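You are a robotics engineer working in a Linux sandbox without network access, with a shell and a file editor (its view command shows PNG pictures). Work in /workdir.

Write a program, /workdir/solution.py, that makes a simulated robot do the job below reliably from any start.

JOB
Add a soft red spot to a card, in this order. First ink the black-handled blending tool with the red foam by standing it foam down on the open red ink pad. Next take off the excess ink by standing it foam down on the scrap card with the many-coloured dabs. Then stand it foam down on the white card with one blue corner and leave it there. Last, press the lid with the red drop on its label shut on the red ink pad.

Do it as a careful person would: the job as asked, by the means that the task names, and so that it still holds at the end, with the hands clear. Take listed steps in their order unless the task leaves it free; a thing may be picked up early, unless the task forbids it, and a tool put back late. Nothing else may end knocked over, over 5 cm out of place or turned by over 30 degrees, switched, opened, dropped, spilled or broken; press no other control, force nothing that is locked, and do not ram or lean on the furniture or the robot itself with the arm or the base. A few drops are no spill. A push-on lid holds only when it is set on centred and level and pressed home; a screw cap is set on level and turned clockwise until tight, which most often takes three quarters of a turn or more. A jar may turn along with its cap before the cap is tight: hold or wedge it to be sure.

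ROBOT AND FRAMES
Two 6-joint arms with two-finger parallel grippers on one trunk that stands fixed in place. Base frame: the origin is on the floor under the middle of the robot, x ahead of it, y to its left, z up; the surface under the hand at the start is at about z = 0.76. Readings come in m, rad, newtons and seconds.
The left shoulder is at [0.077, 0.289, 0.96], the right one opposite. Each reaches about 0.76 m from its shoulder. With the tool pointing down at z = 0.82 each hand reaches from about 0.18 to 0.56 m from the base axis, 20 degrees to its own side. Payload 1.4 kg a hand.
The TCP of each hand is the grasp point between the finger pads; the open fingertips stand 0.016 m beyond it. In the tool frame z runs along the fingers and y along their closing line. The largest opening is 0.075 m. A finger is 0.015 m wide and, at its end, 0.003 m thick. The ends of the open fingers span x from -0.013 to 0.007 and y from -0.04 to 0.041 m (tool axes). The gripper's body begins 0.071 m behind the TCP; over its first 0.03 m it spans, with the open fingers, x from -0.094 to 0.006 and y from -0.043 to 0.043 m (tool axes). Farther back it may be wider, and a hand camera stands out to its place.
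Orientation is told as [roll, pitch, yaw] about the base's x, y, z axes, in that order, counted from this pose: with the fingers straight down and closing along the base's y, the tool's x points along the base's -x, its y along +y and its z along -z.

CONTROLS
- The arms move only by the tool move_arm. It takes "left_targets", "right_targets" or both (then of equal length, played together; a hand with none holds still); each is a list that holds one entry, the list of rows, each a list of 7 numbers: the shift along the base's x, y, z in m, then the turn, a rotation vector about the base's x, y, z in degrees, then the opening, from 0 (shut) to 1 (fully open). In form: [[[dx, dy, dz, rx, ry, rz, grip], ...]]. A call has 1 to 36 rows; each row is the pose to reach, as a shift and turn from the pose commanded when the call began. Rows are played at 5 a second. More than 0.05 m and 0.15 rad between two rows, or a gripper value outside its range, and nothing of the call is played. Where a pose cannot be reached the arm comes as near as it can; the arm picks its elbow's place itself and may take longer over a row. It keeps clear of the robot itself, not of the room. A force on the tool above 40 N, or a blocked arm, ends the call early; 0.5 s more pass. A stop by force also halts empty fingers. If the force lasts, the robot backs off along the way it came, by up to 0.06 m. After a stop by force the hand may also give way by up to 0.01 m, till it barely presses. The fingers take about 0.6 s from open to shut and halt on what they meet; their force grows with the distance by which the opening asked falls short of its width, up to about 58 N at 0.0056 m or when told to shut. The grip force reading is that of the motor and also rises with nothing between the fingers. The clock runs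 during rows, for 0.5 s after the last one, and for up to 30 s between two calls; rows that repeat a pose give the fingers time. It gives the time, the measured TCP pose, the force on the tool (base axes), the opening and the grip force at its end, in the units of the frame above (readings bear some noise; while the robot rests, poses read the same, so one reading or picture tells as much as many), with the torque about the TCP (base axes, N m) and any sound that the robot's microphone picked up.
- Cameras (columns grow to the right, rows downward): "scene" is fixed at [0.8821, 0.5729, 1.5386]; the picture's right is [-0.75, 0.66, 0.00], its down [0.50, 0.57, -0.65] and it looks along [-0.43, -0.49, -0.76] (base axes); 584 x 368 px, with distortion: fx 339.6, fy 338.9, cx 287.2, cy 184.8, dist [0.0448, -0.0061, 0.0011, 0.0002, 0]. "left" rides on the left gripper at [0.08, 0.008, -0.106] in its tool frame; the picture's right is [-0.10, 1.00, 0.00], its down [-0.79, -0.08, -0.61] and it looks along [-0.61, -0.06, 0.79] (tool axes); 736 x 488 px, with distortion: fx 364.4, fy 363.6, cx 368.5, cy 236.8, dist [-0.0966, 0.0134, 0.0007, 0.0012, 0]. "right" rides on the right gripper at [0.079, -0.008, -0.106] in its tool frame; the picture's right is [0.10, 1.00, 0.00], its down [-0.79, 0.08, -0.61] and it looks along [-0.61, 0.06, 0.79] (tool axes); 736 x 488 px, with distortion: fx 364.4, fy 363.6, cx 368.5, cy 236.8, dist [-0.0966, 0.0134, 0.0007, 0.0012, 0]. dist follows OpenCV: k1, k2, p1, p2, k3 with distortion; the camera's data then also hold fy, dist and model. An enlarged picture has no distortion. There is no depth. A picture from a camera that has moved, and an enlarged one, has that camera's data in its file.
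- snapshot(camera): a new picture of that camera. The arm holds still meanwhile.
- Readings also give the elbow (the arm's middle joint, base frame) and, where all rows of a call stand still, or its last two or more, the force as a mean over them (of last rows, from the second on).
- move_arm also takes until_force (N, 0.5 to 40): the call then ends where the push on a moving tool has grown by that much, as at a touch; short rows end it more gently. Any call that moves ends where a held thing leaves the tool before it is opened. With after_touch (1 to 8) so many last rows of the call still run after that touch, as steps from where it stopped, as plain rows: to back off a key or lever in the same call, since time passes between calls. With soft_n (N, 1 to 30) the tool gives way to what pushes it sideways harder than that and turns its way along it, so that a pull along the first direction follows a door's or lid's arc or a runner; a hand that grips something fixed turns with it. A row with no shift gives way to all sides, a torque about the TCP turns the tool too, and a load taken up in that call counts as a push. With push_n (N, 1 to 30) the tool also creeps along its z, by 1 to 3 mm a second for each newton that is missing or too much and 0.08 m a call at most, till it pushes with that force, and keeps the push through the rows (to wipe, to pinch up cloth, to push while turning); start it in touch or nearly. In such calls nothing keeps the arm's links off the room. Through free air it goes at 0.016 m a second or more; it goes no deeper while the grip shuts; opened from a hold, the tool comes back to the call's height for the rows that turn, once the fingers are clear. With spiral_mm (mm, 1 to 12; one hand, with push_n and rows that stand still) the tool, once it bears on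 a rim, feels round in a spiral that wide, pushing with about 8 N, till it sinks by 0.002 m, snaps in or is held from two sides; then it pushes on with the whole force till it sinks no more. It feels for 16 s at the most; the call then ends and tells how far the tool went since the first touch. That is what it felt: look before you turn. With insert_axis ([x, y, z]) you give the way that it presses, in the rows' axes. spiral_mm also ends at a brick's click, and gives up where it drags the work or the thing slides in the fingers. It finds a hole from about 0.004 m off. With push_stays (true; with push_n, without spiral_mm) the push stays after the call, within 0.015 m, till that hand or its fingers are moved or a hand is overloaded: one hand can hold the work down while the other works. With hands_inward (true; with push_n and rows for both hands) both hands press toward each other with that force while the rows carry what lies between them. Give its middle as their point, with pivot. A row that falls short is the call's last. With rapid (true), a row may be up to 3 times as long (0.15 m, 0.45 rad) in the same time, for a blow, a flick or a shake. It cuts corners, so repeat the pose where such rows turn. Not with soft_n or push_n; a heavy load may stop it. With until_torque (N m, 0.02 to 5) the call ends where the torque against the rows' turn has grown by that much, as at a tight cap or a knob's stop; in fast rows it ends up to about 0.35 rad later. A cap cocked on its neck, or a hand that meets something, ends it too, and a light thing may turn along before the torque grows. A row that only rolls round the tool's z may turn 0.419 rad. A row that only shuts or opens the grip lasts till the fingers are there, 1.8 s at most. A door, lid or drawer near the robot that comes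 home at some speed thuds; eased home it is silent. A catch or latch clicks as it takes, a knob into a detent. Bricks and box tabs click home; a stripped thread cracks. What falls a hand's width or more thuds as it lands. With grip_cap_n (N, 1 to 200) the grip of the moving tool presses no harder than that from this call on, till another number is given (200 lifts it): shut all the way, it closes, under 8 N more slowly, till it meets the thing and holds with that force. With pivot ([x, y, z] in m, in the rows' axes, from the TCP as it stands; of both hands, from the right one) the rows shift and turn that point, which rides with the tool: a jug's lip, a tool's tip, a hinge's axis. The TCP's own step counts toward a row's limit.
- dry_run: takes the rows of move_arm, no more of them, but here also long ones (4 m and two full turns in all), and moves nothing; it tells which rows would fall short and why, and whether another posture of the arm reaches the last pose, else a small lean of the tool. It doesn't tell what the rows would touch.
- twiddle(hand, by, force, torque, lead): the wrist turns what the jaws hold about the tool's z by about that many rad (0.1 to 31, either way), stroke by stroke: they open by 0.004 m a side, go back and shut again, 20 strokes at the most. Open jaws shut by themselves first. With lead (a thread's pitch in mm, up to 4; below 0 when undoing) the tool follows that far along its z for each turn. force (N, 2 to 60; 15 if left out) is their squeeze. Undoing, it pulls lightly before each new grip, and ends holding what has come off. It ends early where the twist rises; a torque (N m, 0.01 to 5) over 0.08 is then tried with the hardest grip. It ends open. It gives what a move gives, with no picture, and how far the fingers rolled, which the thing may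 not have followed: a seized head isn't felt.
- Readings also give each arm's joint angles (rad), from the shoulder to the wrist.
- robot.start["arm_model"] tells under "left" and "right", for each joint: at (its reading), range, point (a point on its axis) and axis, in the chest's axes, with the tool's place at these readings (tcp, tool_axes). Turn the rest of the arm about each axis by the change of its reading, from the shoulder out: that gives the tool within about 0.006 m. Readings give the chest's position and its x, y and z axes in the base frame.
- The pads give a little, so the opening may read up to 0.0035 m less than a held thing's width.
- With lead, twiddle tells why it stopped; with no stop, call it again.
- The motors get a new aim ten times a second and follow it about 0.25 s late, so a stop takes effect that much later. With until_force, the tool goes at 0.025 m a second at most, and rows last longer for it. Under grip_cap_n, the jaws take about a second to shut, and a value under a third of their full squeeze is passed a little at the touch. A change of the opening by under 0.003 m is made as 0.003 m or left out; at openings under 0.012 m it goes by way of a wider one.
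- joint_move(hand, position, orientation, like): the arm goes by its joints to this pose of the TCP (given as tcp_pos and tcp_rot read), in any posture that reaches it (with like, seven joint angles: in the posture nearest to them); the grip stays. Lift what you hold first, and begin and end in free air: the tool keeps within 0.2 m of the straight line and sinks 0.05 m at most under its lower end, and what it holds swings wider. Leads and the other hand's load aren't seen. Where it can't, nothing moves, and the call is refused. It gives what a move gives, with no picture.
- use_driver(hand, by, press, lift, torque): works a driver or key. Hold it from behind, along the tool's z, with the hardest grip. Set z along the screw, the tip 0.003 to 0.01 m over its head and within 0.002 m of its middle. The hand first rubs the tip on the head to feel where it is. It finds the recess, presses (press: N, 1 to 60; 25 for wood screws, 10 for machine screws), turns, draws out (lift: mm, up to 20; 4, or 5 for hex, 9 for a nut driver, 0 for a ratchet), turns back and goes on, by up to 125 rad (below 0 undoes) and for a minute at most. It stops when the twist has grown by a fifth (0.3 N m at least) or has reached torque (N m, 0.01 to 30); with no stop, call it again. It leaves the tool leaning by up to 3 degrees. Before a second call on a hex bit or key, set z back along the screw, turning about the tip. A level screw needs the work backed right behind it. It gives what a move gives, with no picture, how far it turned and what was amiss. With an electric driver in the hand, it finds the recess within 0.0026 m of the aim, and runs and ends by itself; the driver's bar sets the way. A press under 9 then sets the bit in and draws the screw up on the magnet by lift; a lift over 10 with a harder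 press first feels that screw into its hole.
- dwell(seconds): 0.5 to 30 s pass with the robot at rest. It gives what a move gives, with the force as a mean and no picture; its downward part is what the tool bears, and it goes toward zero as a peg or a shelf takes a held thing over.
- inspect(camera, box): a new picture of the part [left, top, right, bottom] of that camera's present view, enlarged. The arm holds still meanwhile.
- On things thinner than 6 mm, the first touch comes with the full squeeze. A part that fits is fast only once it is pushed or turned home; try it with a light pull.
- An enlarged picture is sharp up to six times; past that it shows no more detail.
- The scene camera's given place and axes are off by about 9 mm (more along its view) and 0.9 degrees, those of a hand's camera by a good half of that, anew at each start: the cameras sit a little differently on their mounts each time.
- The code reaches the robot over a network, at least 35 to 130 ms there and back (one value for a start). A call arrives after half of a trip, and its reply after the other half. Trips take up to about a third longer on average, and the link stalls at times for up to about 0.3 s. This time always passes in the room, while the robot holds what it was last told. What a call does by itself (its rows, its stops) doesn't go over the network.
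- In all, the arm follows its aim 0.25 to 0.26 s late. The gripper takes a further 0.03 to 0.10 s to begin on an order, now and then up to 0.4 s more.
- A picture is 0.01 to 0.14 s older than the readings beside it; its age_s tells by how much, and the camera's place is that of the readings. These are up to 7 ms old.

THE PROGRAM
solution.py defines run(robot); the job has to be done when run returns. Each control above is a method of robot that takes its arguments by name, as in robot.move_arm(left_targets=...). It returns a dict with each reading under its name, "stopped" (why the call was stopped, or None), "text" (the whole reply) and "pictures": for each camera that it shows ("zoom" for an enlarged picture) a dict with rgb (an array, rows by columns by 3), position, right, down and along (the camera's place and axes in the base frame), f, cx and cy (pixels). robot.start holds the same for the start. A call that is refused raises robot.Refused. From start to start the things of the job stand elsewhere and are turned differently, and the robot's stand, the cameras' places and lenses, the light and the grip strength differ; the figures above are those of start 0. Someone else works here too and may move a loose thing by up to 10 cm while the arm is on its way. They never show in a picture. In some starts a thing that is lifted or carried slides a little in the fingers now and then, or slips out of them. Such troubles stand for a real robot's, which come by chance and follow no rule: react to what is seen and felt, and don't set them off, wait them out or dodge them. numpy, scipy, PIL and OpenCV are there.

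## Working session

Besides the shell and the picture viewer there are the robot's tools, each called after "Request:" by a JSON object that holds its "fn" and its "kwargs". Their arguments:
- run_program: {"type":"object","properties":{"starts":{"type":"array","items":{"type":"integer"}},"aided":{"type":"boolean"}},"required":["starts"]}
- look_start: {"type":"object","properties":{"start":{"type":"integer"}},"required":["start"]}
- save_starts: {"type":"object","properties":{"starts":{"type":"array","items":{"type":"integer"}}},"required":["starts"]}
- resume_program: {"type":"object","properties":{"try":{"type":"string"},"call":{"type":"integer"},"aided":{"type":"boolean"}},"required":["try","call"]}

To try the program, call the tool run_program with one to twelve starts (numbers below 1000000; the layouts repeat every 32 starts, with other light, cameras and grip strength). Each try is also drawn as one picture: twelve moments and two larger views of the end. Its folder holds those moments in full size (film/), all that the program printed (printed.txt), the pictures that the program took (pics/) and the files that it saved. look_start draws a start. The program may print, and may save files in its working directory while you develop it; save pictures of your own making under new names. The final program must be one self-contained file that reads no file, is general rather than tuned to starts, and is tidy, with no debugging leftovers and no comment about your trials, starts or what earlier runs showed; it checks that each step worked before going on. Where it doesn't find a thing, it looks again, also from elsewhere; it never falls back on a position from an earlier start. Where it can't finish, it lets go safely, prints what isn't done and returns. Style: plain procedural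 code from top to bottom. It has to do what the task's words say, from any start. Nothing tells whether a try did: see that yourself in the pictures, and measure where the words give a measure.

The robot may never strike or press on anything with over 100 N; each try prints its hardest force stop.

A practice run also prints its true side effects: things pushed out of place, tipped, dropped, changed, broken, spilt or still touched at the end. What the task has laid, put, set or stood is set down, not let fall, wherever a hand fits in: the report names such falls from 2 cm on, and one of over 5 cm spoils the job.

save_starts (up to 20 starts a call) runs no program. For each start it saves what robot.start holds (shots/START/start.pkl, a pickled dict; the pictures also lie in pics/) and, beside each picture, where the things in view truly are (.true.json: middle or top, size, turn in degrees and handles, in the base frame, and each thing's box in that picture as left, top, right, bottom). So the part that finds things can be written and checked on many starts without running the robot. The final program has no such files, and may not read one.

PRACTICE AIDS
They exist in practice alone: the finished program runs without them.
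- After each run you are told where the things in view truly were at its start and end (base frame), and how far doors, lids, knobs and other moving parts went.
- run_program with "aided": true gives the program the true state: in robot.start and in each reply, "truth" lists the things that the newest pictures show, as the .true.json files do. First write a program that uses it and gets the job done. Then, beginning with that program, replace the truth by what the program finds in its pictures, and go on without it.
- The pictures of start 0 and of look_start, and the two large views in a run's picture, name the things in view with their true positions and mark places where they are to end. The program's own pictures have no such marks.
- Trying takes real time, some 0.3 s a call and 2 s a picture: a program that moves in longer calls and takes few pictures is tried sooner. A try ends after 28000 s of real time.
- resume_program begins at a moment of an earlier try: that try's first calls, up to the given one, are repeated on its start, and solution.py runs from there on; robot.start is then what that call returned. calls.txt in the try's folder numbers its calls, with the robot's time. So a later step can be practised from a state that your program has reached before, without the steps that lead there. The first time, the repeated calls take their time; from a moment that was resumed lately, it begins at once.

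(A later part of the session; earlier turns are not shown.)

```bash
cd /workdir; cat > dev/main.py <<'E'
"""Ink the red blending tool, blot it, stand it on the white card and shut the red ink pad.

The right arm does the job by its hand camera. Things are found by their colours and then
measured by fitting their outlines. Since they lie level on the table, these measures also
show how far the true hand lies from its readings. Poses are 4 x 4 matrices; lengths are in m.
"""
from types import SimpleNamespace

import cv2
import numpy as np
from numpy.linalg import inv, norm
from scipy.ndimage import map_coordinates
from scipy.optimize import least_squares
from scipy.spatial.transform import Rotation

TOOL, PAD, LID = "red blending tool", "red ink pad", "red lid"
SCRAP, CARD = "scrap card", "white card"

TABLE_Z = 0.76
FELT_Z = 0.0155                     # the ink felt over the table
SEAT_Z = 0.0047                     # the pad's flange, on which the shut lid sits
TIP_Z = 0.016                       # the fingertips beyond the TCP
FULL_GAP = 0.075
FINGERS_DOWN = np.diag([-1.0, 1.0, -1.0])
LEFT_PARK = np.array([0.28, 0.42, 0.97])
LOOKOUTS = [((0.27, -0.27, 0.99), 0, 0), ((0.33, -0.42, 0.98), -20, 10),     # tip, yaw, lean
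            ((0.40, -0.26, 0.98), 5, 20), ((0.33, -0.12, 0.98), 30, 5),
            ((0.42, -0.06, 0.96), 25, 25), ((0.22, -0.20, 0.96), 10, -10),
            ((0.24, -0.48, 0.96), -25, -5), ((0.42, -0.44, 0.96), -15, 25)]


# ---------------------------------------------------------------- poses and shapes

def frame(place=(0, 0, 0), turn=(0, 0, 0)):
    """The pose with this place and rotation vector."""
    pose = np.eye(4)
    pose[:3, :3] = Rotation.from_rotvec(turn).as_matrix()
    pose[:3, 3] = place
    return pose


def apply(pose, points):
    return np.asarray(points) @ pose[:3, :3].T + pose[:3, 3]


def turn_of(pose):
    return Rotation.from_matrix(pose[:3, :3]).as_rotvec()


def yaw_of(pose):
    return np.arctan2(pose[1, 0], pose[0, 0])


def tilt_of(pose):
    return np.degrees(np.arccos(np.clip(pose[2, 2], -1, 1)))


def level(pose):
    return frame(pose[:3, 3], (0, 0, yaw_of(pose)))


def shifted(pose, by):
    return frame(by) @ pose


def tcp_pose(place, angles):
    """The TCP's pose from a place and [roll, pitch, yaw] as the robot tells them."""
    pose = frame(place)
    pose[:3, :3] = Rotation.from_euler("xyz", angles).as_matrix() @ FINGERS_DOWN
    return pose


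def hand_at(tip, yaw, lean):
    """The hand with its fingertips at tip, facing yaw, the fingers leaning forward (degrees)."""
    return tcp_pose(tip, np.radians([0, -lean, yaw])) @ frame((0, 0, -TIP_Z))


def rounded(half_x, half_y, radius, *heights, per_corner=6):
    """Points round a rectangle with rounded corners, at each of the heights."""
    angles = np.linspace(0, np.pi / 2, per_corner) + np.pi / 2 * np.arange(4)[:, None]
    x = np.array([[1], [-1], [-1], [1]]) * (half_x - radius) + radius * np.cos(angles)
    y = np.array([[1], [1], [-1], [-1]]) * (half_y - radius) + radius * np.sin(angles)
    return np.vstack([np.c_[x.ravel(), y.ravel(), np.full(x.size, z)] for z in heights])


def ring(radius, z, count=32):
    angles = np.arange(count) * 2 * np.pi / count
    return np.c_[radius * np.cos(angles), radius * np.sin(angles), np.full(count, z)]


def border(half_x, half_y, z):
    """Twelve points along the sides of a rectangle."""
    marks = [(x, y) for x in (-1, -0.4, 0.4, 1) for y in (-1, -0.4, 0.4, 1) if 1 in (abs(x), abs(y))]
    return np.array([(x * half_x, y * half_y, z) for x, y in marks])


FELT = rounded(0.0375, 0.0244, 0.0015, 0.011, FELT_Z)
FLANGE = rounded(0.048, 0.0345, 0.007, 0, SEAT_Z)
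LABEL = rounded(0.041, 0.027, 0.003, 0.014)
LID_SHELL = np.vstack([FLANGE, rounded(0.0456, 0.0312, 0.0053, 0.014)])
SHEET = rounded(0.07, 0.054, 0.0002, 0.0005, per_corner=2)
BULB = np.vstack([ring(r / 1000, z / 1000) for r, z in [
    (5, 46), (6.5, 52), (7.4, 58), (8.3, 63), (8.65, 67), (8.65, 70), (7.9, 73), (6.2, 75.7),
    (3.6, 77.4), (0.5, 78.2)]])
FINGER = np.array([(5, 0, 16), (5, 2.5, 16), (-4, 0, 16), (-62, 0, -30), (-75, 0, -70),
                   (6, 23, -45), (6, 27, -66), (6, 0, -70)]) / 1000
PALM = np.array([(0.006, y, z) for y in (-0.07, 0.07) for z in (-0.063, -0.1)])
TIP_MARKS = np.array([(0.0048, -0.0388, TIP_Z), (0.0048, 0.0388, TIP_Z)])

# The convex parts of each thing: the picture layer that falls off at a part's outline, the
# part's points, and how far round from the camera that outline is in sight (a cosine).
OUTLINES = {
    TOOL: [("light", ring(0.01525, 0.0253), -0.6), ("shade", ring(0.00845, 0.0253), 0),
           ("shade", BULB, -1)],
    PAD: [("redness", FELT, -1), ("shade", FLANGE, -0.6)],
    LID: [("light", LABEL, -1), ("shade", LID_SHELL, -1)],
    SCRAP: [("peak", SHEET, -1)],
    CARD: [("peak", SHEET, -1)],
}
BODIES = {TOOL: [np.vstack([ring(0.016, 0), ring(0.016, 0.0253)]), np.vstack([BULB, ring(0.005, 0.025)])],
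          LID: [LID_SHELL]}

# The colours by which each thing is known, and where they lie on it.
SHEET_COLOURS = [("paper", np.vstack([[(0.03, 0, 0)], border(0.05, 0.038, 0), border(0.065, 0.049, 0)])),
                 ("no paper", np.vstack([border(0.076, 0.06, 0), border(0.088, 0.072, 0)]))]
COLOURS = {
    TOOL: [("dark", np.array([(0, 0, z) for z in (0.064, 0.071, 0.056, 0.048, 0.04, 0.028)])),
           ("wood", ring(0.012, 0.0253, 12)), ("no dark", ring(0.016, 0.066, 12)),
           ("near red", ring(0.012, 0.002, 6))],
    PAD: [("red", np.vstack([[(0.026, 0, FELT_Z)], border(0.034, 0.021, FELT_Z)])),
          ("dark", border(0.043, 0.03, 0.007))],
    LID: [("red", np.vstack([[(0, 0, 0)], ring(0.007, 0, 6)]) + (0.024, 0, 0.014)),
          ("plain", border(0.038, 0.024, 0.014)), ("dark", border(0.044, 0.03, 0.012))],
    SCRAP: SHEET_COLOURS + [("dab", np.array([(0.048, y, 0) for y in (-0.035, -0.015, 0.015, 0.035)]))],
    CARD: SHEET_COLOURS + [("near blue", np.array([(0.065, -0.049, 0)])),
                           ("no dab", border(0.05, 0.038, 0))],
}


# ---------------------------------------------------------------- the arm

def joint_effects(s, angles, read):
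    """How each error of the arm shifts and turns the hand: joints, arm's foot, camera mount."""
    model, chain, columns = s.arm_model, s.chest, []
    for point, axis, at, angle in zip(model["point"], model["axis"], model["at"], angles):
        if any(axis):
            direction = chain[:3, :3] @ axis
            columns.append(np.r_[np.cross(direction, read[:3, 3] - apply(chain, point)), direction])
            chain = chain @ frame(point, np.multiply(axis, angle - at)) @ frame(np.negative(point))
    mount = np.vstack([np.zeros((3, 3)), read[:3, :3]])
    return np.hstack([np.transpose(columns), np.eye(6)[:, :3], mount])


def corrected(read, error):
    """A pose shifted by error[:3] and turned on the spot by error[3:]."""
    return frame(read[:3, 3] + error[:3], error[3:]) @ frame(-read[:3, 3]) @ read


def take_readings(s, reply):
    s.reply = reply
    s.read = tcp_pose(reply["right_tcp_pos"], reply["right_tcp_rot"])
    s.effects = joint_effects(s, reply["right_joint angles"], s.read)
    s.gap = reply["right_finger_gap"]


def hand(s):
    """Where the hand truly is, as far as known."""
    return corrected(s.read, s.effects @ s.errors)


def rows_to(s, goals, step, turn_step=0.12):
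    """Rows through the true hand poses in goals. The wrist never turns round by the back."""
    def coordinates(pose):
        return np.r_[pose[:3, 3], Rotation.from_matrix(pose[:3, :3] @ FINGERS_DOWN).as_euler("xyz")]

    rows, begin = [], coordinates(s.read)
    for goal in goals:
        end = coordinates(corrected(goal, -s.effects @ s.errors))
        count = int(min(35, max(norm((end - begin)[:3]) / step, norm((end - begin)[3:]) / turn_step) + 1))
        for k in range(1, count + 1):
            now = begin + (end - begin) * k / count
            turn = turn_of(tcp_pose(now[:3], now[3:]) @ inv(s.read))
            rows.append([*(now[:3] - s.read[:3, 3]).tolist(), *np.degrees(turn).tolist(), s.opening])
        begin = end
    return rows


def play(s, rows, **options):
    take_readings(s, s.robot.move_arm(right_targets=[rows], **options))
    return not s.reply["stopped"]


def move(s, goal, step=0.03):
    rows = rows_to(s, [goal], step)
    return play(s, rows + rows[-1:])


def miss(pose, goal):
    """The distance and the angle (degrees) between two poses."""
    return norm(pose[:3, 3] - goal[:3, 3]), np.degrees(norm(turn_of(inv(pose) @ goal)))


def settle(s, goal, within=0.001, degrees=1.0, tries=6, step=0.015):
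    """Move to goal, and make up for what the soft joints fall short by."""
    for _ in range(tries):
        distance, angle = miss(hand(s), goal)
        if distance < within and angle < degrees:
            return True
        if not move(s, goal, step):
            return False
    return True


def travel(s, goal, height, step=0.035):
    """Go to goal, crossing with the TCP at this height or more. False if the move was stopped."""
    height = max(height, goal[2, 3])
    if norm((goal - hand(s))[:2, 3]) > 0.03 or miss(hand(s), goal)[1] > 15:
        rise = height - hand(s)[2, 3]
        if rise > 0.005 and not move(s, shifted(hand(s), (0, 0, rise)), step):
            return False
        if not move(s, shifted(goal, (0, 0, height - goal[2, 3])), step):
            return False
    return settle(s, goal, 0.004, 2, 2, step)


def set_grip(s, gap, **options):
    s.opening = gap / FULL_GAP
    return play(s, [[0, 0, 0, 0, 0, 0, s.opening]] * 3, **options)


def reachable(s, goals):
    rows = rows_to(s, goals, 1.0, 1.2)
    return "would fall short" not in s.robot.dry_run(right_targets=[rows])["text"]


def bearing(s, place):
    """The direction of a place from the right shoulder, in degrees."""
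    x, y = (np.asarray(place) - apply(s.chest, s.arm_model["point"][0]))[:2]
    return np.degrees(np.arctan2(y, x))


# ---------------------------------------------------------------- seeing

def lens_pose(picture):
    axes = np.transpose([picture["right"], picture["down"], picture["along"]])
    return frame(picture["position"], Rotation.from_matrix(axes).as_rotvec())


def project(picture, points):
    """The pixels of points that are given in the camera's frame."""
    depth = np.maximum(points[..., 2], 0.005)
    x, y = points[..., 0] / depth, points[..., 1] / depth
    k1, k2, p1, p2, k3 = picture["dist"]
    r2 = x * x + y * y
    scale = 1 + r2 * (k1 + r2 * (k2 + r2 * k3))
    return np.stack([picture["cx"] + picture["f"] * (x * scale + 2 * p1 * x * y + p2 * (r2 + 2 * x * x)),
                     picture["cy"] + picture["fy"] * (y * scale + 2 * p2 * x * y + p1 * (r2 + 2 * y * y))], -1)


def pixel_values(layer, pixels):
    """A yes-or-no layer at these pixels; no outside of the picture."""
    size = np.array(layer.shape[::-1])
    at = np.rint(np.clip(pixels, -1, size)).astype(int) + 1
    return np.pad(layer, 1)[at[..., 1], at[..., 0]]


def grown(layer, pixels):
    disc = cv2.getStructuringElement(cv2.MORPH_ELLIPSE, (2 * pixels + 1, 2 * pixels + 1))
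    return cv2.dilate(layer.astype(np.uint8), disc) > 0


def covered(picture, solids):
    """The pixels that these convex solids (in the camera's frame) cover, with a margin."""
    layer = np.zeros(picture["rgb"].shape[:2], np.uint8)
    for solid in solids:
        pixels = np.clip(project(picture, solid), -2000, 2000).astype(np.int32)
        cv2.fillConvexPoly(layer, cv2.convexHull(pixels), 1)
    return grown(layer, 4)


def make_view(s, shot):
    """Add to a shot the part that the hand leaves free, and layers of brightness and colour."""
    fingers = [(FINGER + (0, shot.gap / 2, 0)) * (1, side, 1) for side in (-1, 1)]
    free = ~covered(shot.picture, [apply(inv(s.mount), solid) for solid in fingers + [PALM]])
    rgb = cv2.GaussianBlur(shot.picture["rgb"].astype(np.float32), (0, 0), 0.8)
    r, g, b = rgb[..., 0], rgb[..., 1], rgb[..., 2]
    top = rgb.max(2)
    table_r, table_g, _ = np.median(rgb[:len(rgb) // 2], axis=(0, 1))
    red, dark, paper = (r > 1.8 * g) & (r > 0.6 * table_r), top < 0.6 * table_r, top > 1.6 * table_r
    dab = paper & (rgb.min(2) < 0.8 * top)
    layers = {"light": r, "shade": -r, "redness": r - g, "peak": top, "red": red, "dark": dark,
              "no dark": ~dark, "plain": ~dark & ~red, "paper": paper, "no paper": ~paper,
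              "dab": dab, "no dab": ~dab, "wood": (g > 1.15 * table_g) & (b < 0.86 * g),
              "near red": grown((r > 1.6 * g) & ~dark, 8), "near blue": grown(paper & (b > 1.06 * r), 8)}
    return SimpleNamespace(shot=shot, picture=shot.picture, free=free, layers=layers)


def take_shot(s):
    picture = s.robot.snapshot(camera="right")["pictures"]["right"]
    s.read = lens_pose(picture) @ inv(s.told_mount)
    return SimpleNamespace(picture=picture, read=s.read, effects=s.effects, gap=s.gap)


def take_view(s):
    return make_view(s, take_shot(s))


def camera(s, shot):
    return corrected(shot.read, shot.effects @ s.errors) @ s.mount


def calibrate_mount(s, shots):
    """Find where the camera sits on the hand from the two open fingertips in its pictures."""
    picture = shots[0].picture
    still = np.median([cv2.GaussianBlur(shot.picture["rgb"][..., 0], (0, 0), 0.7) for shot in shots], axis=0)
    tips = []
    for column, row in project(picture, apply(inv(s.told_mount), TIP_MARKS)).astype(int):
        window = still[row - 60:row + 90, column - 70:column + 70]
        threshold = (np.percentile(window[-30:], 20) + np.median(window[:30])) / 2 + 3
        _, labels = cv2.connectedComponents((window < threshold).astype(np.uint8))
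        rows, columns = np.nonzero(labels == np.bincount(labels[-1])[1:].argmax() + 1)
        tips.append((column - 70 + columns[rows <= rows.min() + 2].mean(), row - 60.5 + rows.min()))
    fit = least_squares(lambda by: (project(picture, apply(inv(shifted(s.told_mount, by)), TIP_MARKS))
                                    - tips).ravel(), np.zeros(3), x_scale=0.001)
    if np.abs(fit.fun).max() > 3 or norm(fit.x) > 0.03:
        return False
    s.mount = shifted(s.told_mount, fit.x)
    return True


def calibrate_arm(s):
    """Fit the arm's errors so that flat things lie level on the table and stay where they are."""
    reads = np.array([sight.shot.read for sight in s.sights])
    effects = np.array([sight.shot.effects for sight in s.sights])
    in_hand = np.array([s.mount @ sight.pose for sight in s.sights])
    unturned = reads[:, :3, :3] @ in_hand[:, :3]
    ranges = np.array([[norm(sight.pose[:3, 3])] for sight in s.sights])
    names = [sight.name for sight in s.sights]
    earlier = [max((j for j in range(i) if names[j] == name), default=i) for i, name in enumerate(names)]
    usual = np.r_[np.full(6, 0.05), np.full(3, 0.02), np.full(3, 0.01)]

    def residuals(errors):
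        error = effects @ errors
        turned = Rotation.from_rotvec(error[:, 3:]).as_matrix() @ unturned
        places = turned[:, :, 3] + reads[:, :3, 3] + error[:, :3]
        misfit = np.hstack([turned[:, :2, 2] / (0.005 + 0.1 * ranges ** 2),
                            (places[:, 2:] - TABLE_Z) / (0.01 * ranges),
                            (places - places[earlier])[:, :2] / (0.01 * (ranges + ranges[earlier]))])
        return np.r_[np.arcsinh(misfit).ravel(), errors / usual, error[:, :3].mean(0) / 0.008]

    s.errors = least_squares(residuals, s.errors, x_scale=usual).x


def search(s, view, name, rest):
    """The pose on the table, a shift and yaw of rest, at which the thing's colours match best."""
    to_camera = inv(camera(s, view.shot))
    groups = [(view.layers[colour] & view.free, apply(rest, points)) for colour, points in COLOURS[name]]
    anchor = groups[0][1][0] * (1, 1, 0)
    grid = np.mgrid[0.1:0.85:0.0035, -0.8:0.4:0.0035, TABLE_Z:TABLE_Z + 1].reshape(3, -1).T
    grid = grid[pixel_values(groups[0][0], project(view.picture, apply(to_camera, grid + groups[0][1][0] - anchor)))]
    best, best_score = None, 0
    upright_tool = name == TOOL and tilt_of(rest) < 45
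    for yaw in np.radians(np.arange(0, 1 if upright_tool else 360, 10)):
        turn = frame(turn=(0, 0, yaw)) @ frame(-anchor)
        places, scores = grid, np.zeros(len(grid))
        for layer, points in groups:
            pixels = project(view.picture, apply(to_camera, places[:, None] + apply(turn, points)))
            share = pixel_values(layer, pixels).mean(1)
            places, scores = places[share >= 0.5], (scores + share)[share >= 0.5]
        if len(scores) and scores.max() > best_score:
            best_score = scores.max()
            best = frame(places[scores.argmax()]) @ turn @ rest
    return best


def outline(picture, pose, points, round_to):
    """Points along a convex part's outline, with their pixels and outward normals."""
    pixels = project(picture, apply(pose, points))
    flat = apply(pose, points)
    hull = cv2.convexHull((flat[:, :2] / np.maximum(flat[:, 2:], 0.005)).astype(np.float32), returnPoints=False)[:, 0]
    hull = np.r_[hull, hull[0]]
    lengths = np.r_[0, np.cumsum(np.minimum(norm(np.diff(pixels[hull], axis=0), axis=1), 2000))]
    along = np.arange(0, lengths[-1] - 0.2, 3.0)
    here, ahead = [np.transpose([np.interp(along + d, lengths, c) for c in points[hull].T]) for d in (0, 0.2)]
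    pixels = project(picture, apply(pose, here))
    normals = (project(picture, apply(pose, ahead)) - pixels)[:, ::-1] * (1, -1)
    eye = inv(pose)[:2, 3]
    keep = here[:, :2] @ eye >= (round_to - 1e-6) * norm(here[:, :2], axis=1) * norm(eye)
    return here[keep], pixels[keep], (normals / (norm(normals, axis=1)[:, None] + 1e-9))[keep]


def find_edges(layer, pixels, normals, reach):
    """Where along each normal, within reach pixels, the layer falls most steeply, and by how much."""
    steps = np.arange(-np.ceil(reach) - 1, np.ceil(reach) + 1.1, 0.5)
    spots = pixels[:, None] + normals[:, None] * steps[:, None]
    values = map_coordinates(layer, [spots[..., 1], spots[..., 0]], order=1, mode="nearest")
    fall = values[:, :-2] - values[:, 2:]
    k = fall[:, 1:-1].argmax(1) + 1
    before, peak, after = (fall[np.arange(len(k)), k + d] for d in (-1, 0, 1))
    between = np.clip(0.5 * (before - after) / np.minimum(before - 2 * peak + after, -1e-6), -1, 1)
    return pixels + normals * (steps[k + 1] + 0.5 * between)[:, None], peak


def fit_outline(s, view, name, guess, free, doubt):
    """Refine a thing's guessed pose by its edges. Gives a sight, or None if they don't bear it out."""
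    picture, first = view.picture, inv(camera(s, view.shot)) @ guess
    stiffness = np.diag(1 / np.square([0.02, 0.02, 0.003 * doubt, 0.017 * doubt, 0.017 * doubt, 0.2]))
    change = np.zeros(6)

    def posed(by):
        return first @ frame(by[:3], by[3:])

    for reach in (0.008, 0.006, 0.004, 0.003, 0.002, 0.001, 0.0005):
        reach = max(2, reach * picture["f"] / norm(first[:3, 3]))
        parts, whole = [], 0
        for layer, points, round_to in OUTLINES[name]:
            points, pixels, normals = outline(picture, posed(change), points, round_to)
            shown = pixel_values(free, pixels)
            whole += len(shown)
            edges, steepness = find_edges(view.layers[layer], pixels[shown], normals[shown], reach)
            parts.append((points[shown], normals[shown], edges, steepness > 2.5))
        points, normals, edges, sharp = map(np.concatenate, zip(*parts))
        if sharp.sum() < 20:
            return None

        def offsets(by):
            return ((project(picture, apply(posed(by), points)) - edges) * normals).sum(1)

        for _ in range(3):
            off = offsets(change)
            slopes = np.array([offsets(change + d) - off for d in 1e-6 * np.eye(6)]) / 1e-6
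            weighted = slopes * sharp / (1 + (4 * off / reach) ** 2) * 400 / reach / len(off)
            change -= np.linalg.solve(weighted @ slopes.T + stiffness, weighted @ off + stiffness @ change)
    match = np.mean(sharp & (np.abs(offsets(change)) < 1))
    if match < 0.6:
        return None
    return SimpleNamespace(name=name, shot=view.shot, pose=posed(change), shown=len(points) / whole, match=match)


def where(s, name):
    """A thing's pose in the base frame when it was last seen."""
    return camera(s, s.seen[name].shot) @ s.seen[name].pose


def see(s, view, name, expected=None, hiding=(), doubt=1):
    """Look for a thing in a view, first where it is expected; hiding names things in front of it."""
    to_camera = inv(camera(s, view.shot))
    free = view.free & ~covered(view.picture, [apply(to_camera @ where(s, other), solid)
                                               for other in hiding for solid in BODIES[other]])
    if expected is None and name in s.seen:
        expected = where(s, name)
    sight = None if expected is None else fit_outline(s, view, name, expected, free, doubt)
    if sight is None:
        guess = search(s, view, name, np.eye(4))
        sight = None if guess is None else fit_outline(s, view, name, guess, free, doubt)
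    if sight is None:
        return False
    s.seen[name] = sight
    on_table = abs(where(s, name)[2, 3] - TABLE_Z) < 0.003 * doubt + 0.01 * (doubt > 1)
    if name != TOOL and sight.shown > 0.75 and (on_table or name != LID):
        s.sights.append(sight)
        calibrate_arm(s)
    return True


def survey(s):
    """Look over the table from above, calibrate the camera and the arm, and find all five things."""
    shots, mounted = [], False
    for tip, yaw, lean in LOOKOUTS:
        move(s, hand_at(tip, yaw, lean), 0.04)
        shots.append(take_shot(s))
        if len(shots) < 4:
            continue
        fresh = shots[-1:] if mounted else shots
        mounted = mounted or calibrate_mount(s, shots)
        for shot in fresh if mounted else []:
            view = make_view(s, shot)
            for name in (SCRAP, CARD, PAD, LID, TOOL):
                see(s, view, name, doubt=4)
        if len(s.seen) == len(OUTLINES):
            return
    raise RuntimeError("not found: " + ", ".join(name for name in OUTLINES if name not in s.seen))


def start_state(robot):
    start = robot.start
    s = SimpleNamespace(robot=robot, arm_model=start["arm_model"]["right"], chest=frame(start["chest position"]),
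                        errors=np.zeros(12), opening=1.0, seen={}, sights=[])
    s.chest[:3, :3] = np.transpose(start["chest axes"])
    take_readings(s, start)
    s.mount = s.told_mount = inv(s.read) @ lens_pose(start["pictures"]["right"])
    return s


def park_left(robot):
    way = LEFT_PARK - robot.start["left_tcp_pos"]
    count = int(norm(way) / 0.04) + 1
    robot.move_arm(left_targets=[[[*(way * k / count).tolist(), 0, 0, 0, 1] for k in range(1, count + 1)]])
E
cat > dev/offl.py <<'E'
import sys,pickle,time,json; sys.path.insert(0,'dev')
import main as M; from main import *
np.set_printoptions(precision=1,suppress=True,linewidth=200)
TN={TOOL:'blending tool for red ink',PAD:'red ink pad',LID:'red ink pad lid',SCRAP:'scrap card with trial dabs',CARD:'white card with a blue corner'}
for st in map(int,sys.argv[1:]):
    L=pickle.load(open(f'runs/005_start{st}/log.pkl','rb')); R,_,O=pickle.load(open(f'runs/005_start{st}/true.pkl','rb'))
    th={t['name']:t for _,d,_,_ in L for t in d.get('truth',[])}
    s=start_state(SimpleNamespace(start=L[0][1])); shots=[]
    for i,(t,d,_,_) in enumerate(L):
        if 'right' in d['pictures'] and t not in('start','grip'):
            take_readings(s,L[i-1][1]); s.robot.snapshot=lambda camera:d; shots.append(take_shot(s))
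    print('start',st,calibrate_mount(s,shots[:4]),(s.mount-s.told_mount)[:3,3]*1000)
    for i,(sh,r) in enumerate(zip(shots,R)):
        t0=time.time(); v=make_view(s,sh); o='%-6s'%r['tag']
        for n in (SCRAP,CARD,PAD,LID,TOOL):
            if see(s,v,n,doubt=4 if i<4 else 1):
                P=where(s,n); Pt=r['T']@s.seen[n].pose; c=th[TN[n]]['centre']
                o+=' |%s %.2f %.2f e%3.0f%3.0f%3.0f z%3.0f t%.1f'%(n[4:7],s.seen[n].shown,s.seen[n].match,*((Pt[:3,3]-[c[0],c[1],.76])*1000),(P[2,3]-.76)*1000,tilt_of(P))
            else: o+=' |'+' '*36
        if i<16 or i>24: print(o,'%.1fs'%(time.time()-t0))
    print(np.degrees(s.errors[:6]),s.errors[6:9]*1000,np.degrees(s.errors[9:]))
E
export OMP_NUM_THREADS=1; python3 dev/offl.py 8 1
```

```text
start 8 True [-6.9  1.3 11.7]
survey |                                     |e c 1.00 0.98 e -1 -0  1 z -0 t0.5 |ink 1.00 1.00 e  0 -0 -1 z -1 t0.3 |lid 1.00 1.00 e  2  2 -4 z -3 t0.2 |                                     0.9s
S      |p c 0.63 1.00 e -1 -0  0 z  3 t2.2 |                                     |                                     |                                     |                                     0.4s
S      |p c 0.63 1.00 e  0 -0 -0 z  3 t2.0 |                                     |                                     |                                     |                                     0.3s
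T      |p c 1.00 1.00 e -0 -0  0 z  1 t1.0 |e c 0.84 0.99 e -0 -0  1 z  2 t0.6 |ink 0.61 0.92 e  0  0  0 z  1 t1.9 |lid 0.63 0.99 e  3  4 -4 z -2 t0.3 |ble 1.00 0.93 e -0 -0  0 z  1 t0.3 0.1s
T      |p c 0.86 1.00 e -1  0  1 z  1 t0.3 |e c 0.70 0.99 e -1 -0  1 z  2 t0.4 |ink 0.90 0.83 e  1  1 -0 z  0 t1.4 |lid 0.53 0.98 e  4  6 -4 z -2 t0.6 |ble 1.00 0.95 e -1 -1  1 z  1 t0.5 0.1s
T      |p c 0.71 1.00 e  0 -0 -0 z -2 t0.1 |e c 0.51 0.99 e -2 -0  4 z  1 t1.3 |ink 0.81 0.99 e  0 -0  0 z -0 t0.5 |lid 0.49 0.99 e  1  4 -3 z -3 t0.3 |ble 1.00 0.94 e -1 -0  1 z -0 t0.5 0.1s
W      |                                     |e c 0.82 0.99 e  1  0 -0 z  1 t1.1 |                                     |                                     |                                     0.2s
W      |                                     |e c 0.59 0.99 e  0  0 -0 z  1 t1.2 |                                     |                                     |                                     0.2s
P      |p c 0.40 0.98 e -4 -1  4 z -2 t0.7 |e c 0.75 1.00 e -4 -2  3 z  1 t0.8 |ink 0.86 0.90 e -2 -1  3 z -0 t2.0 |lid 1.00 0.98 e  1  3 -2 z -2 t0.6 |ble 1.00 0.94 e -4 -1  4 z  0 t0.8 0.1s
P      |p c 0.46 1.00 e -0  0  0 z -3 t0.4 |e c 0.57 1.00 e -2 -0  2 z  1 t0.6 |ink 1.00 0.99 e -0 -0  1 z -1 t0.9 |lid 0.52 0.98 e  1  2 -2 z -3 t0.6 |ble 1.00 0.93 e -1  0  1 z -1 t0.7 0.1s
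P      |p c 0.29 1.00 e -0  1  0 z -1 t0.2 |e c 0.54 0.99 e -2  1  3 z  2 t1.0 |ink 1.00 0.99 e -1 -0  2 z  0 t1.1 |lid 0.86 0.91 e  1  2 -2 z -4 t0.6 |ble 0.26 1.00 e -2  1  2 z  2 t0.5 0.1s
P      |p c 0.81 0.93 e -0  1  1 z  1 t0.3 |e c 0.84 0.99 e -0  0  1 z  1 t0.3 |ink 1.00 0.98 e  0 -0 -1 z -1 t1.0 |                                     |ble 1.00 0.94 e -1  1  1 z  1 t0.9 0.2s
P      |p c 0.67 1.00 e -0  0  0 z -1 t0.2 |e c 0.83 1.00 e -1  0  1 z  1 t0.2 |ink 1.00 1.00 e -0 -0  0 z -1 t0.7 |lid 0.82 0.99 e  2  3 -3 z -5 t0.4 |ble 1.00 0.94 e -1  0  1 z  0 t0.3 0.1s
P      |                                     |e c 0.71 1.00 e  1  0 -0 z  1 t0.2 |ink 1.00 0.99 e -0 -0  0 z  0 t0.2 |lid 1.00 1.00 e  1  3 -3 z -4 t0.5 |ble 0.39 0.96 e -0  0 -1 z -0 t0.5 0.2s
P      |                                     |e c 0.14 1.00 e -0  3-11 z  1 t0.3 |ink 1.00 0.92 e -1  0 -1 z  0 t0.8 |lid 0.33 1.00 e -2  3 -4 z -4 t1.5 |                                     0.1s
L      |                                     |                                     |                                     |lid 1.00 0.88 e  0 -1  3 z  0 t2.5 |                                     0.2s
L      |p c 0.93 0.66 e255651 -3 z -0 t4.8 |e c 0.54 0.99 e -0  0  1 z -0 t0.9 |                                     |lid 1.00 0.88 e -0  0  0 z -1 t0.4 |                                     0.3s
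survey |                                     |e c 1.00 0.99 e -0  0  1 z  2 t0.6 |ink 1.00 0.99 e  0  0 -1 z -1 t1.4 |lid 0.98 1.00 e  2  2 -5 z -4 t0.1 |ble 1.00 0.96 e  0 -0 -1 z -2 t1.0 0.4s
[ 2.3 -0.5  1.5  1.   0.9 -5. ] [11.3 -4.4  4.3] [ 0.3 -0.9 -0.2]
start 1 True [ 4.9 -3.6 -1.2]
survey |                                     |e c 0.84 0.99 e -1 -0  2 z -0 t0.5 |ink 1.00 0.99 e -1 -1  2 z -0 t2.5 |lid 1.00 1.00 e  1  3 -4 z -4 t0.5 |                                     0.7s
S      |p c 0.65 1.00 e -0 -0  0 z  1 t0.4 |e c 0.88 0.97 e  1  0 -0 z  0 t0.3 |                                     |                                     |                                     0.3s
S      |p c 0.62 1.00 e -0 -0 -0 z  1 t0.4 |e c 0.58 0.93 e  2  1 -3 z -1 t0.5 |                                     |                                     |                                     0.1s
T      |p c 1.00 1.00 e -1  0  1 z  0 t0.1 |e c 0.93 0.99 e -1 -0  1 z  0 t0.2 |ink 0.57 0.85 e-12-11 14 z 12 t8.9 |lid 0.40 0.98 e  7 10 -8 z-10 t1.5 |ble 1.00 0.94 e -0 -0 -0 z -1 t0.5 0.1s
T      |p c 0.89 1.00 e  1 -1 -1 z -0 t0.0 |e c 0.82 0.99 e -0 -1  0 z -0 t0.2 |ink 0.67 0.79 e-20-20 15 z 17 t10.3 |lid 0.24 0.95 e 10 11-11 z-10 t1.6 |ble 1.00 0.93 e  1 -1 -2 z -1 t0.5 0.1s
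T      |p c 0.79 1.00 e  1 -0 -1 z -0 t0.1 |e c 0.37 1.00 e  1  1 -0 z -0 t0.2 |ink 0.81 0.78 e -9-17 15 z 18 t10.5 |lid 0.23 0.98 e  6 11-13 z-11 t1.7 |ble 1.00 0.95 e  0 -1 -3 z -1 t0.9 0.1s
W      |p c 1.00 0.61 e250650 -8 z -3 t5.3 |e c 0.84 0.99 e  0  0 -0 z  2 t0.5 |                                     |lid 0.16 0.96 e  3 13-12 z-10 t2.5 |                                     0.3s
W      |p c 1.00 0.68 e257661 -9 z -5 t5.1 |e c 0.64 0.99 e -0  0 -0 z  3 t0.7 |                                     |                                     |                                     0.1s
P      |p c 0.89 0.84 e250647 -4 z -1 t4.6 |e c 0.79 0.99 e -1  0  1 z  1 t0.7 |ink 0.93 0.64 e -3 -3  6 z  4 t7.1 |lid 0.97 0.97 e  4  5 -4 z -4 t1.1 |                                     0.1s
P      |                                     |e c 0.44 0.98 e -0  0  1 z  0 t0.9 |ink 1.00 0.88 e -0 -1 -0 z -0 t3.5 |lid 0.57 0.97 e  2  3 -3 z -3 t0.4 |ble 0.38 0.82 e  0  0 -2 z -3 t1.1 0.2s
P      |p c 0.64 0.62 e247640 -4 z -0 t5.5 |e c 0.76 1.00 e -1  1  2 z  1 t0.8 |ink 1.00 0.98 e -1 -0  1 z -0 t0.5 |lid 1.00 0.90 e  1  2 -2 z -2 t0.6 |ble 1.00 0.95 e -1  1  2 z -1 t1.2 0.1s
P      |                                     |e c 0.50 1.00 e -1  0  1 z -0 t1.2 |ink 1.00 0.99 e -0 -0 -1 z -1 t0.8 |lid 0.48 0.82 e  2  0 -3 z -3 t0.8 |ble 0.34 1.00 e -2  3  2 z  0 t1.3 0.2s
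P      |                                     |e c 0.41 1.00 e -1  0  0 z  1 t0.8 |ink 1.00 1.00 e -1 -0  1 z -0 t0.4 |lid 0.71 0.99 e  1  2 -2 z -2 t0.4 |ble 0.71 0.89 e -1  1  1 z -0 t1.3 0.2s
P      |                                     |e c 0.69 1.00 e -0  0  0 z  1 t1.1 |ink 1.00 0.97 e -0 -1  1 z  1 t1.4 |lid 1.00 1.00 e  1  2 -2 z -0 t0.8 |                                     0.2s
P      |                                     |e c 0.02 1.00 e -1 -1  6 z  1 t1.0 |ink 1.00 0.99 e -0 -1  1 z -1 t0.4 |lid 0.55 0.99 e  0  0 -1 z  1 t1.0 |                                     0.2s
L      |                                     |                                     |                                     |lid 1.00 0.87 e  0 -0  1 z  2 t0.5 |                                     0.2s
L      |p c 0.91 0.74 e261652-10 z -4 t6.1 |e c 0.61 1.00 e -1  0  1 z  0 t0.9 |ink 0.10 0.93 e -3 -0  5 z  3 t0.9 |lid 1.00 0.91 e  0  1 -1 z -1 t0.4 |                                     0.1s
survey |                                     |e c 0.78 0.99 e -1 -0  1 z  1 t0.7 |ink 1.00 0.99 e -1 -1  2 z  0 t1.7 |lid 1.00 1.00 e  1  2 -3 z -4 t0.1 |ble 1.00 0.91 e -0 -0 -1 z -3 t0.8 0.4s
[ 0.8 -0.5  0.6 -0.3 -3.   0.3] [ 5.9 -9.5  1.4] [ 0.3 -0.3 -0. ]
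```

```bash
cd /workdir; cat > dev/ovl.py <<'E'
import sys; sys.path.insert(0,'dev')
from main import *
def overlay(view,name,pose,z=4,size=(490,360),full=False,edges=True):
    p=view.picture; us=[]
    for layer,pts,rt in OUTLINES[name]:
        _,u,n=outline(p,pose,pts,rt); us.append((u,find_edges(view.layers[layer],u,n,3)[0]))
    U=np.vstack([a for a,b in us]); U=np.clip(U,0,[736,488]); c=(U.min(0)+U.max(0))/2
    z=min(size[0]/(np.ptp(U[:,0])+20),size[1]/(np.ptp(U[:,1])+20),5)
    A=np.array([[z,0,size[0]/2-z*c[0]],[0,z,size[1]/2-z*c[1]]])
    im=cv2.warpAffine((255*(p['rgb']/255.)**.6).astype(np.uint8),A,size,flags=cv2.INTER_CUBIC)
    for u,e in us:
        for a in u: cv2.circle(im,tuple(np.round(A@[*a,1]).astype(int).tolist()),1,(0,255,0),-1)
        if edges:
            for a in e: cv2.circle(im,tuple(np.round(A@[*a,1]).astype(int).tolist()),1,(0,80,255),-1)
    return im
def sheet(ims,cols=3):
    ims=ims+[np.zeros_like(ims[0])]*(-len(ims)%cols)
    cv2.imwrite('/tmp/m.png',np.vstack([np.hstack(ims[i:i+cols]) for i in range(0,len(ims),cols)])[...,::-1])
def load5(st):
    import pickle
    L=pickle.load(open(f'runs/005_start{st}/log.pkl','rb')); R,_,O=pickle.load(open(f'runs/005_start{st}/true.pkl','rb'))
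    s=start_state(SimpleNamespace(start=L[0][1])); shots=[]
    for i,(t,d,_,_) in enumerate(L):
        if 'right' in d['pictures'] and t not in('start','grip'):
            take_readings(s,L[i-1][1]); s.robot.snapshot=lambda camera:d; shots.append(take_shot(s))
    calibrate_mount(s,shots[:4])
    return s,shots,R,O
if __name__=='__main__':
    ims=[]
    for st,i,n,o in [(1,0,PAD,'red ink pad'),(1,3,PAD,'red ink pad'),(1,8,PAD,'red ink pad'),(8,8,PAD,'red ink pad'),(8,0,LID,'red ink pad lid'),(1,17,LID,'red ink pad lid')]:
        s,shots,R,O=load5(st); ims.append(overlay(make_view(s,shots[i]),n,inv(R[i]['T'])@O[o]))
    sheet(ims)
E
python3 dev/ovl.py
```

```text
(no output)
```

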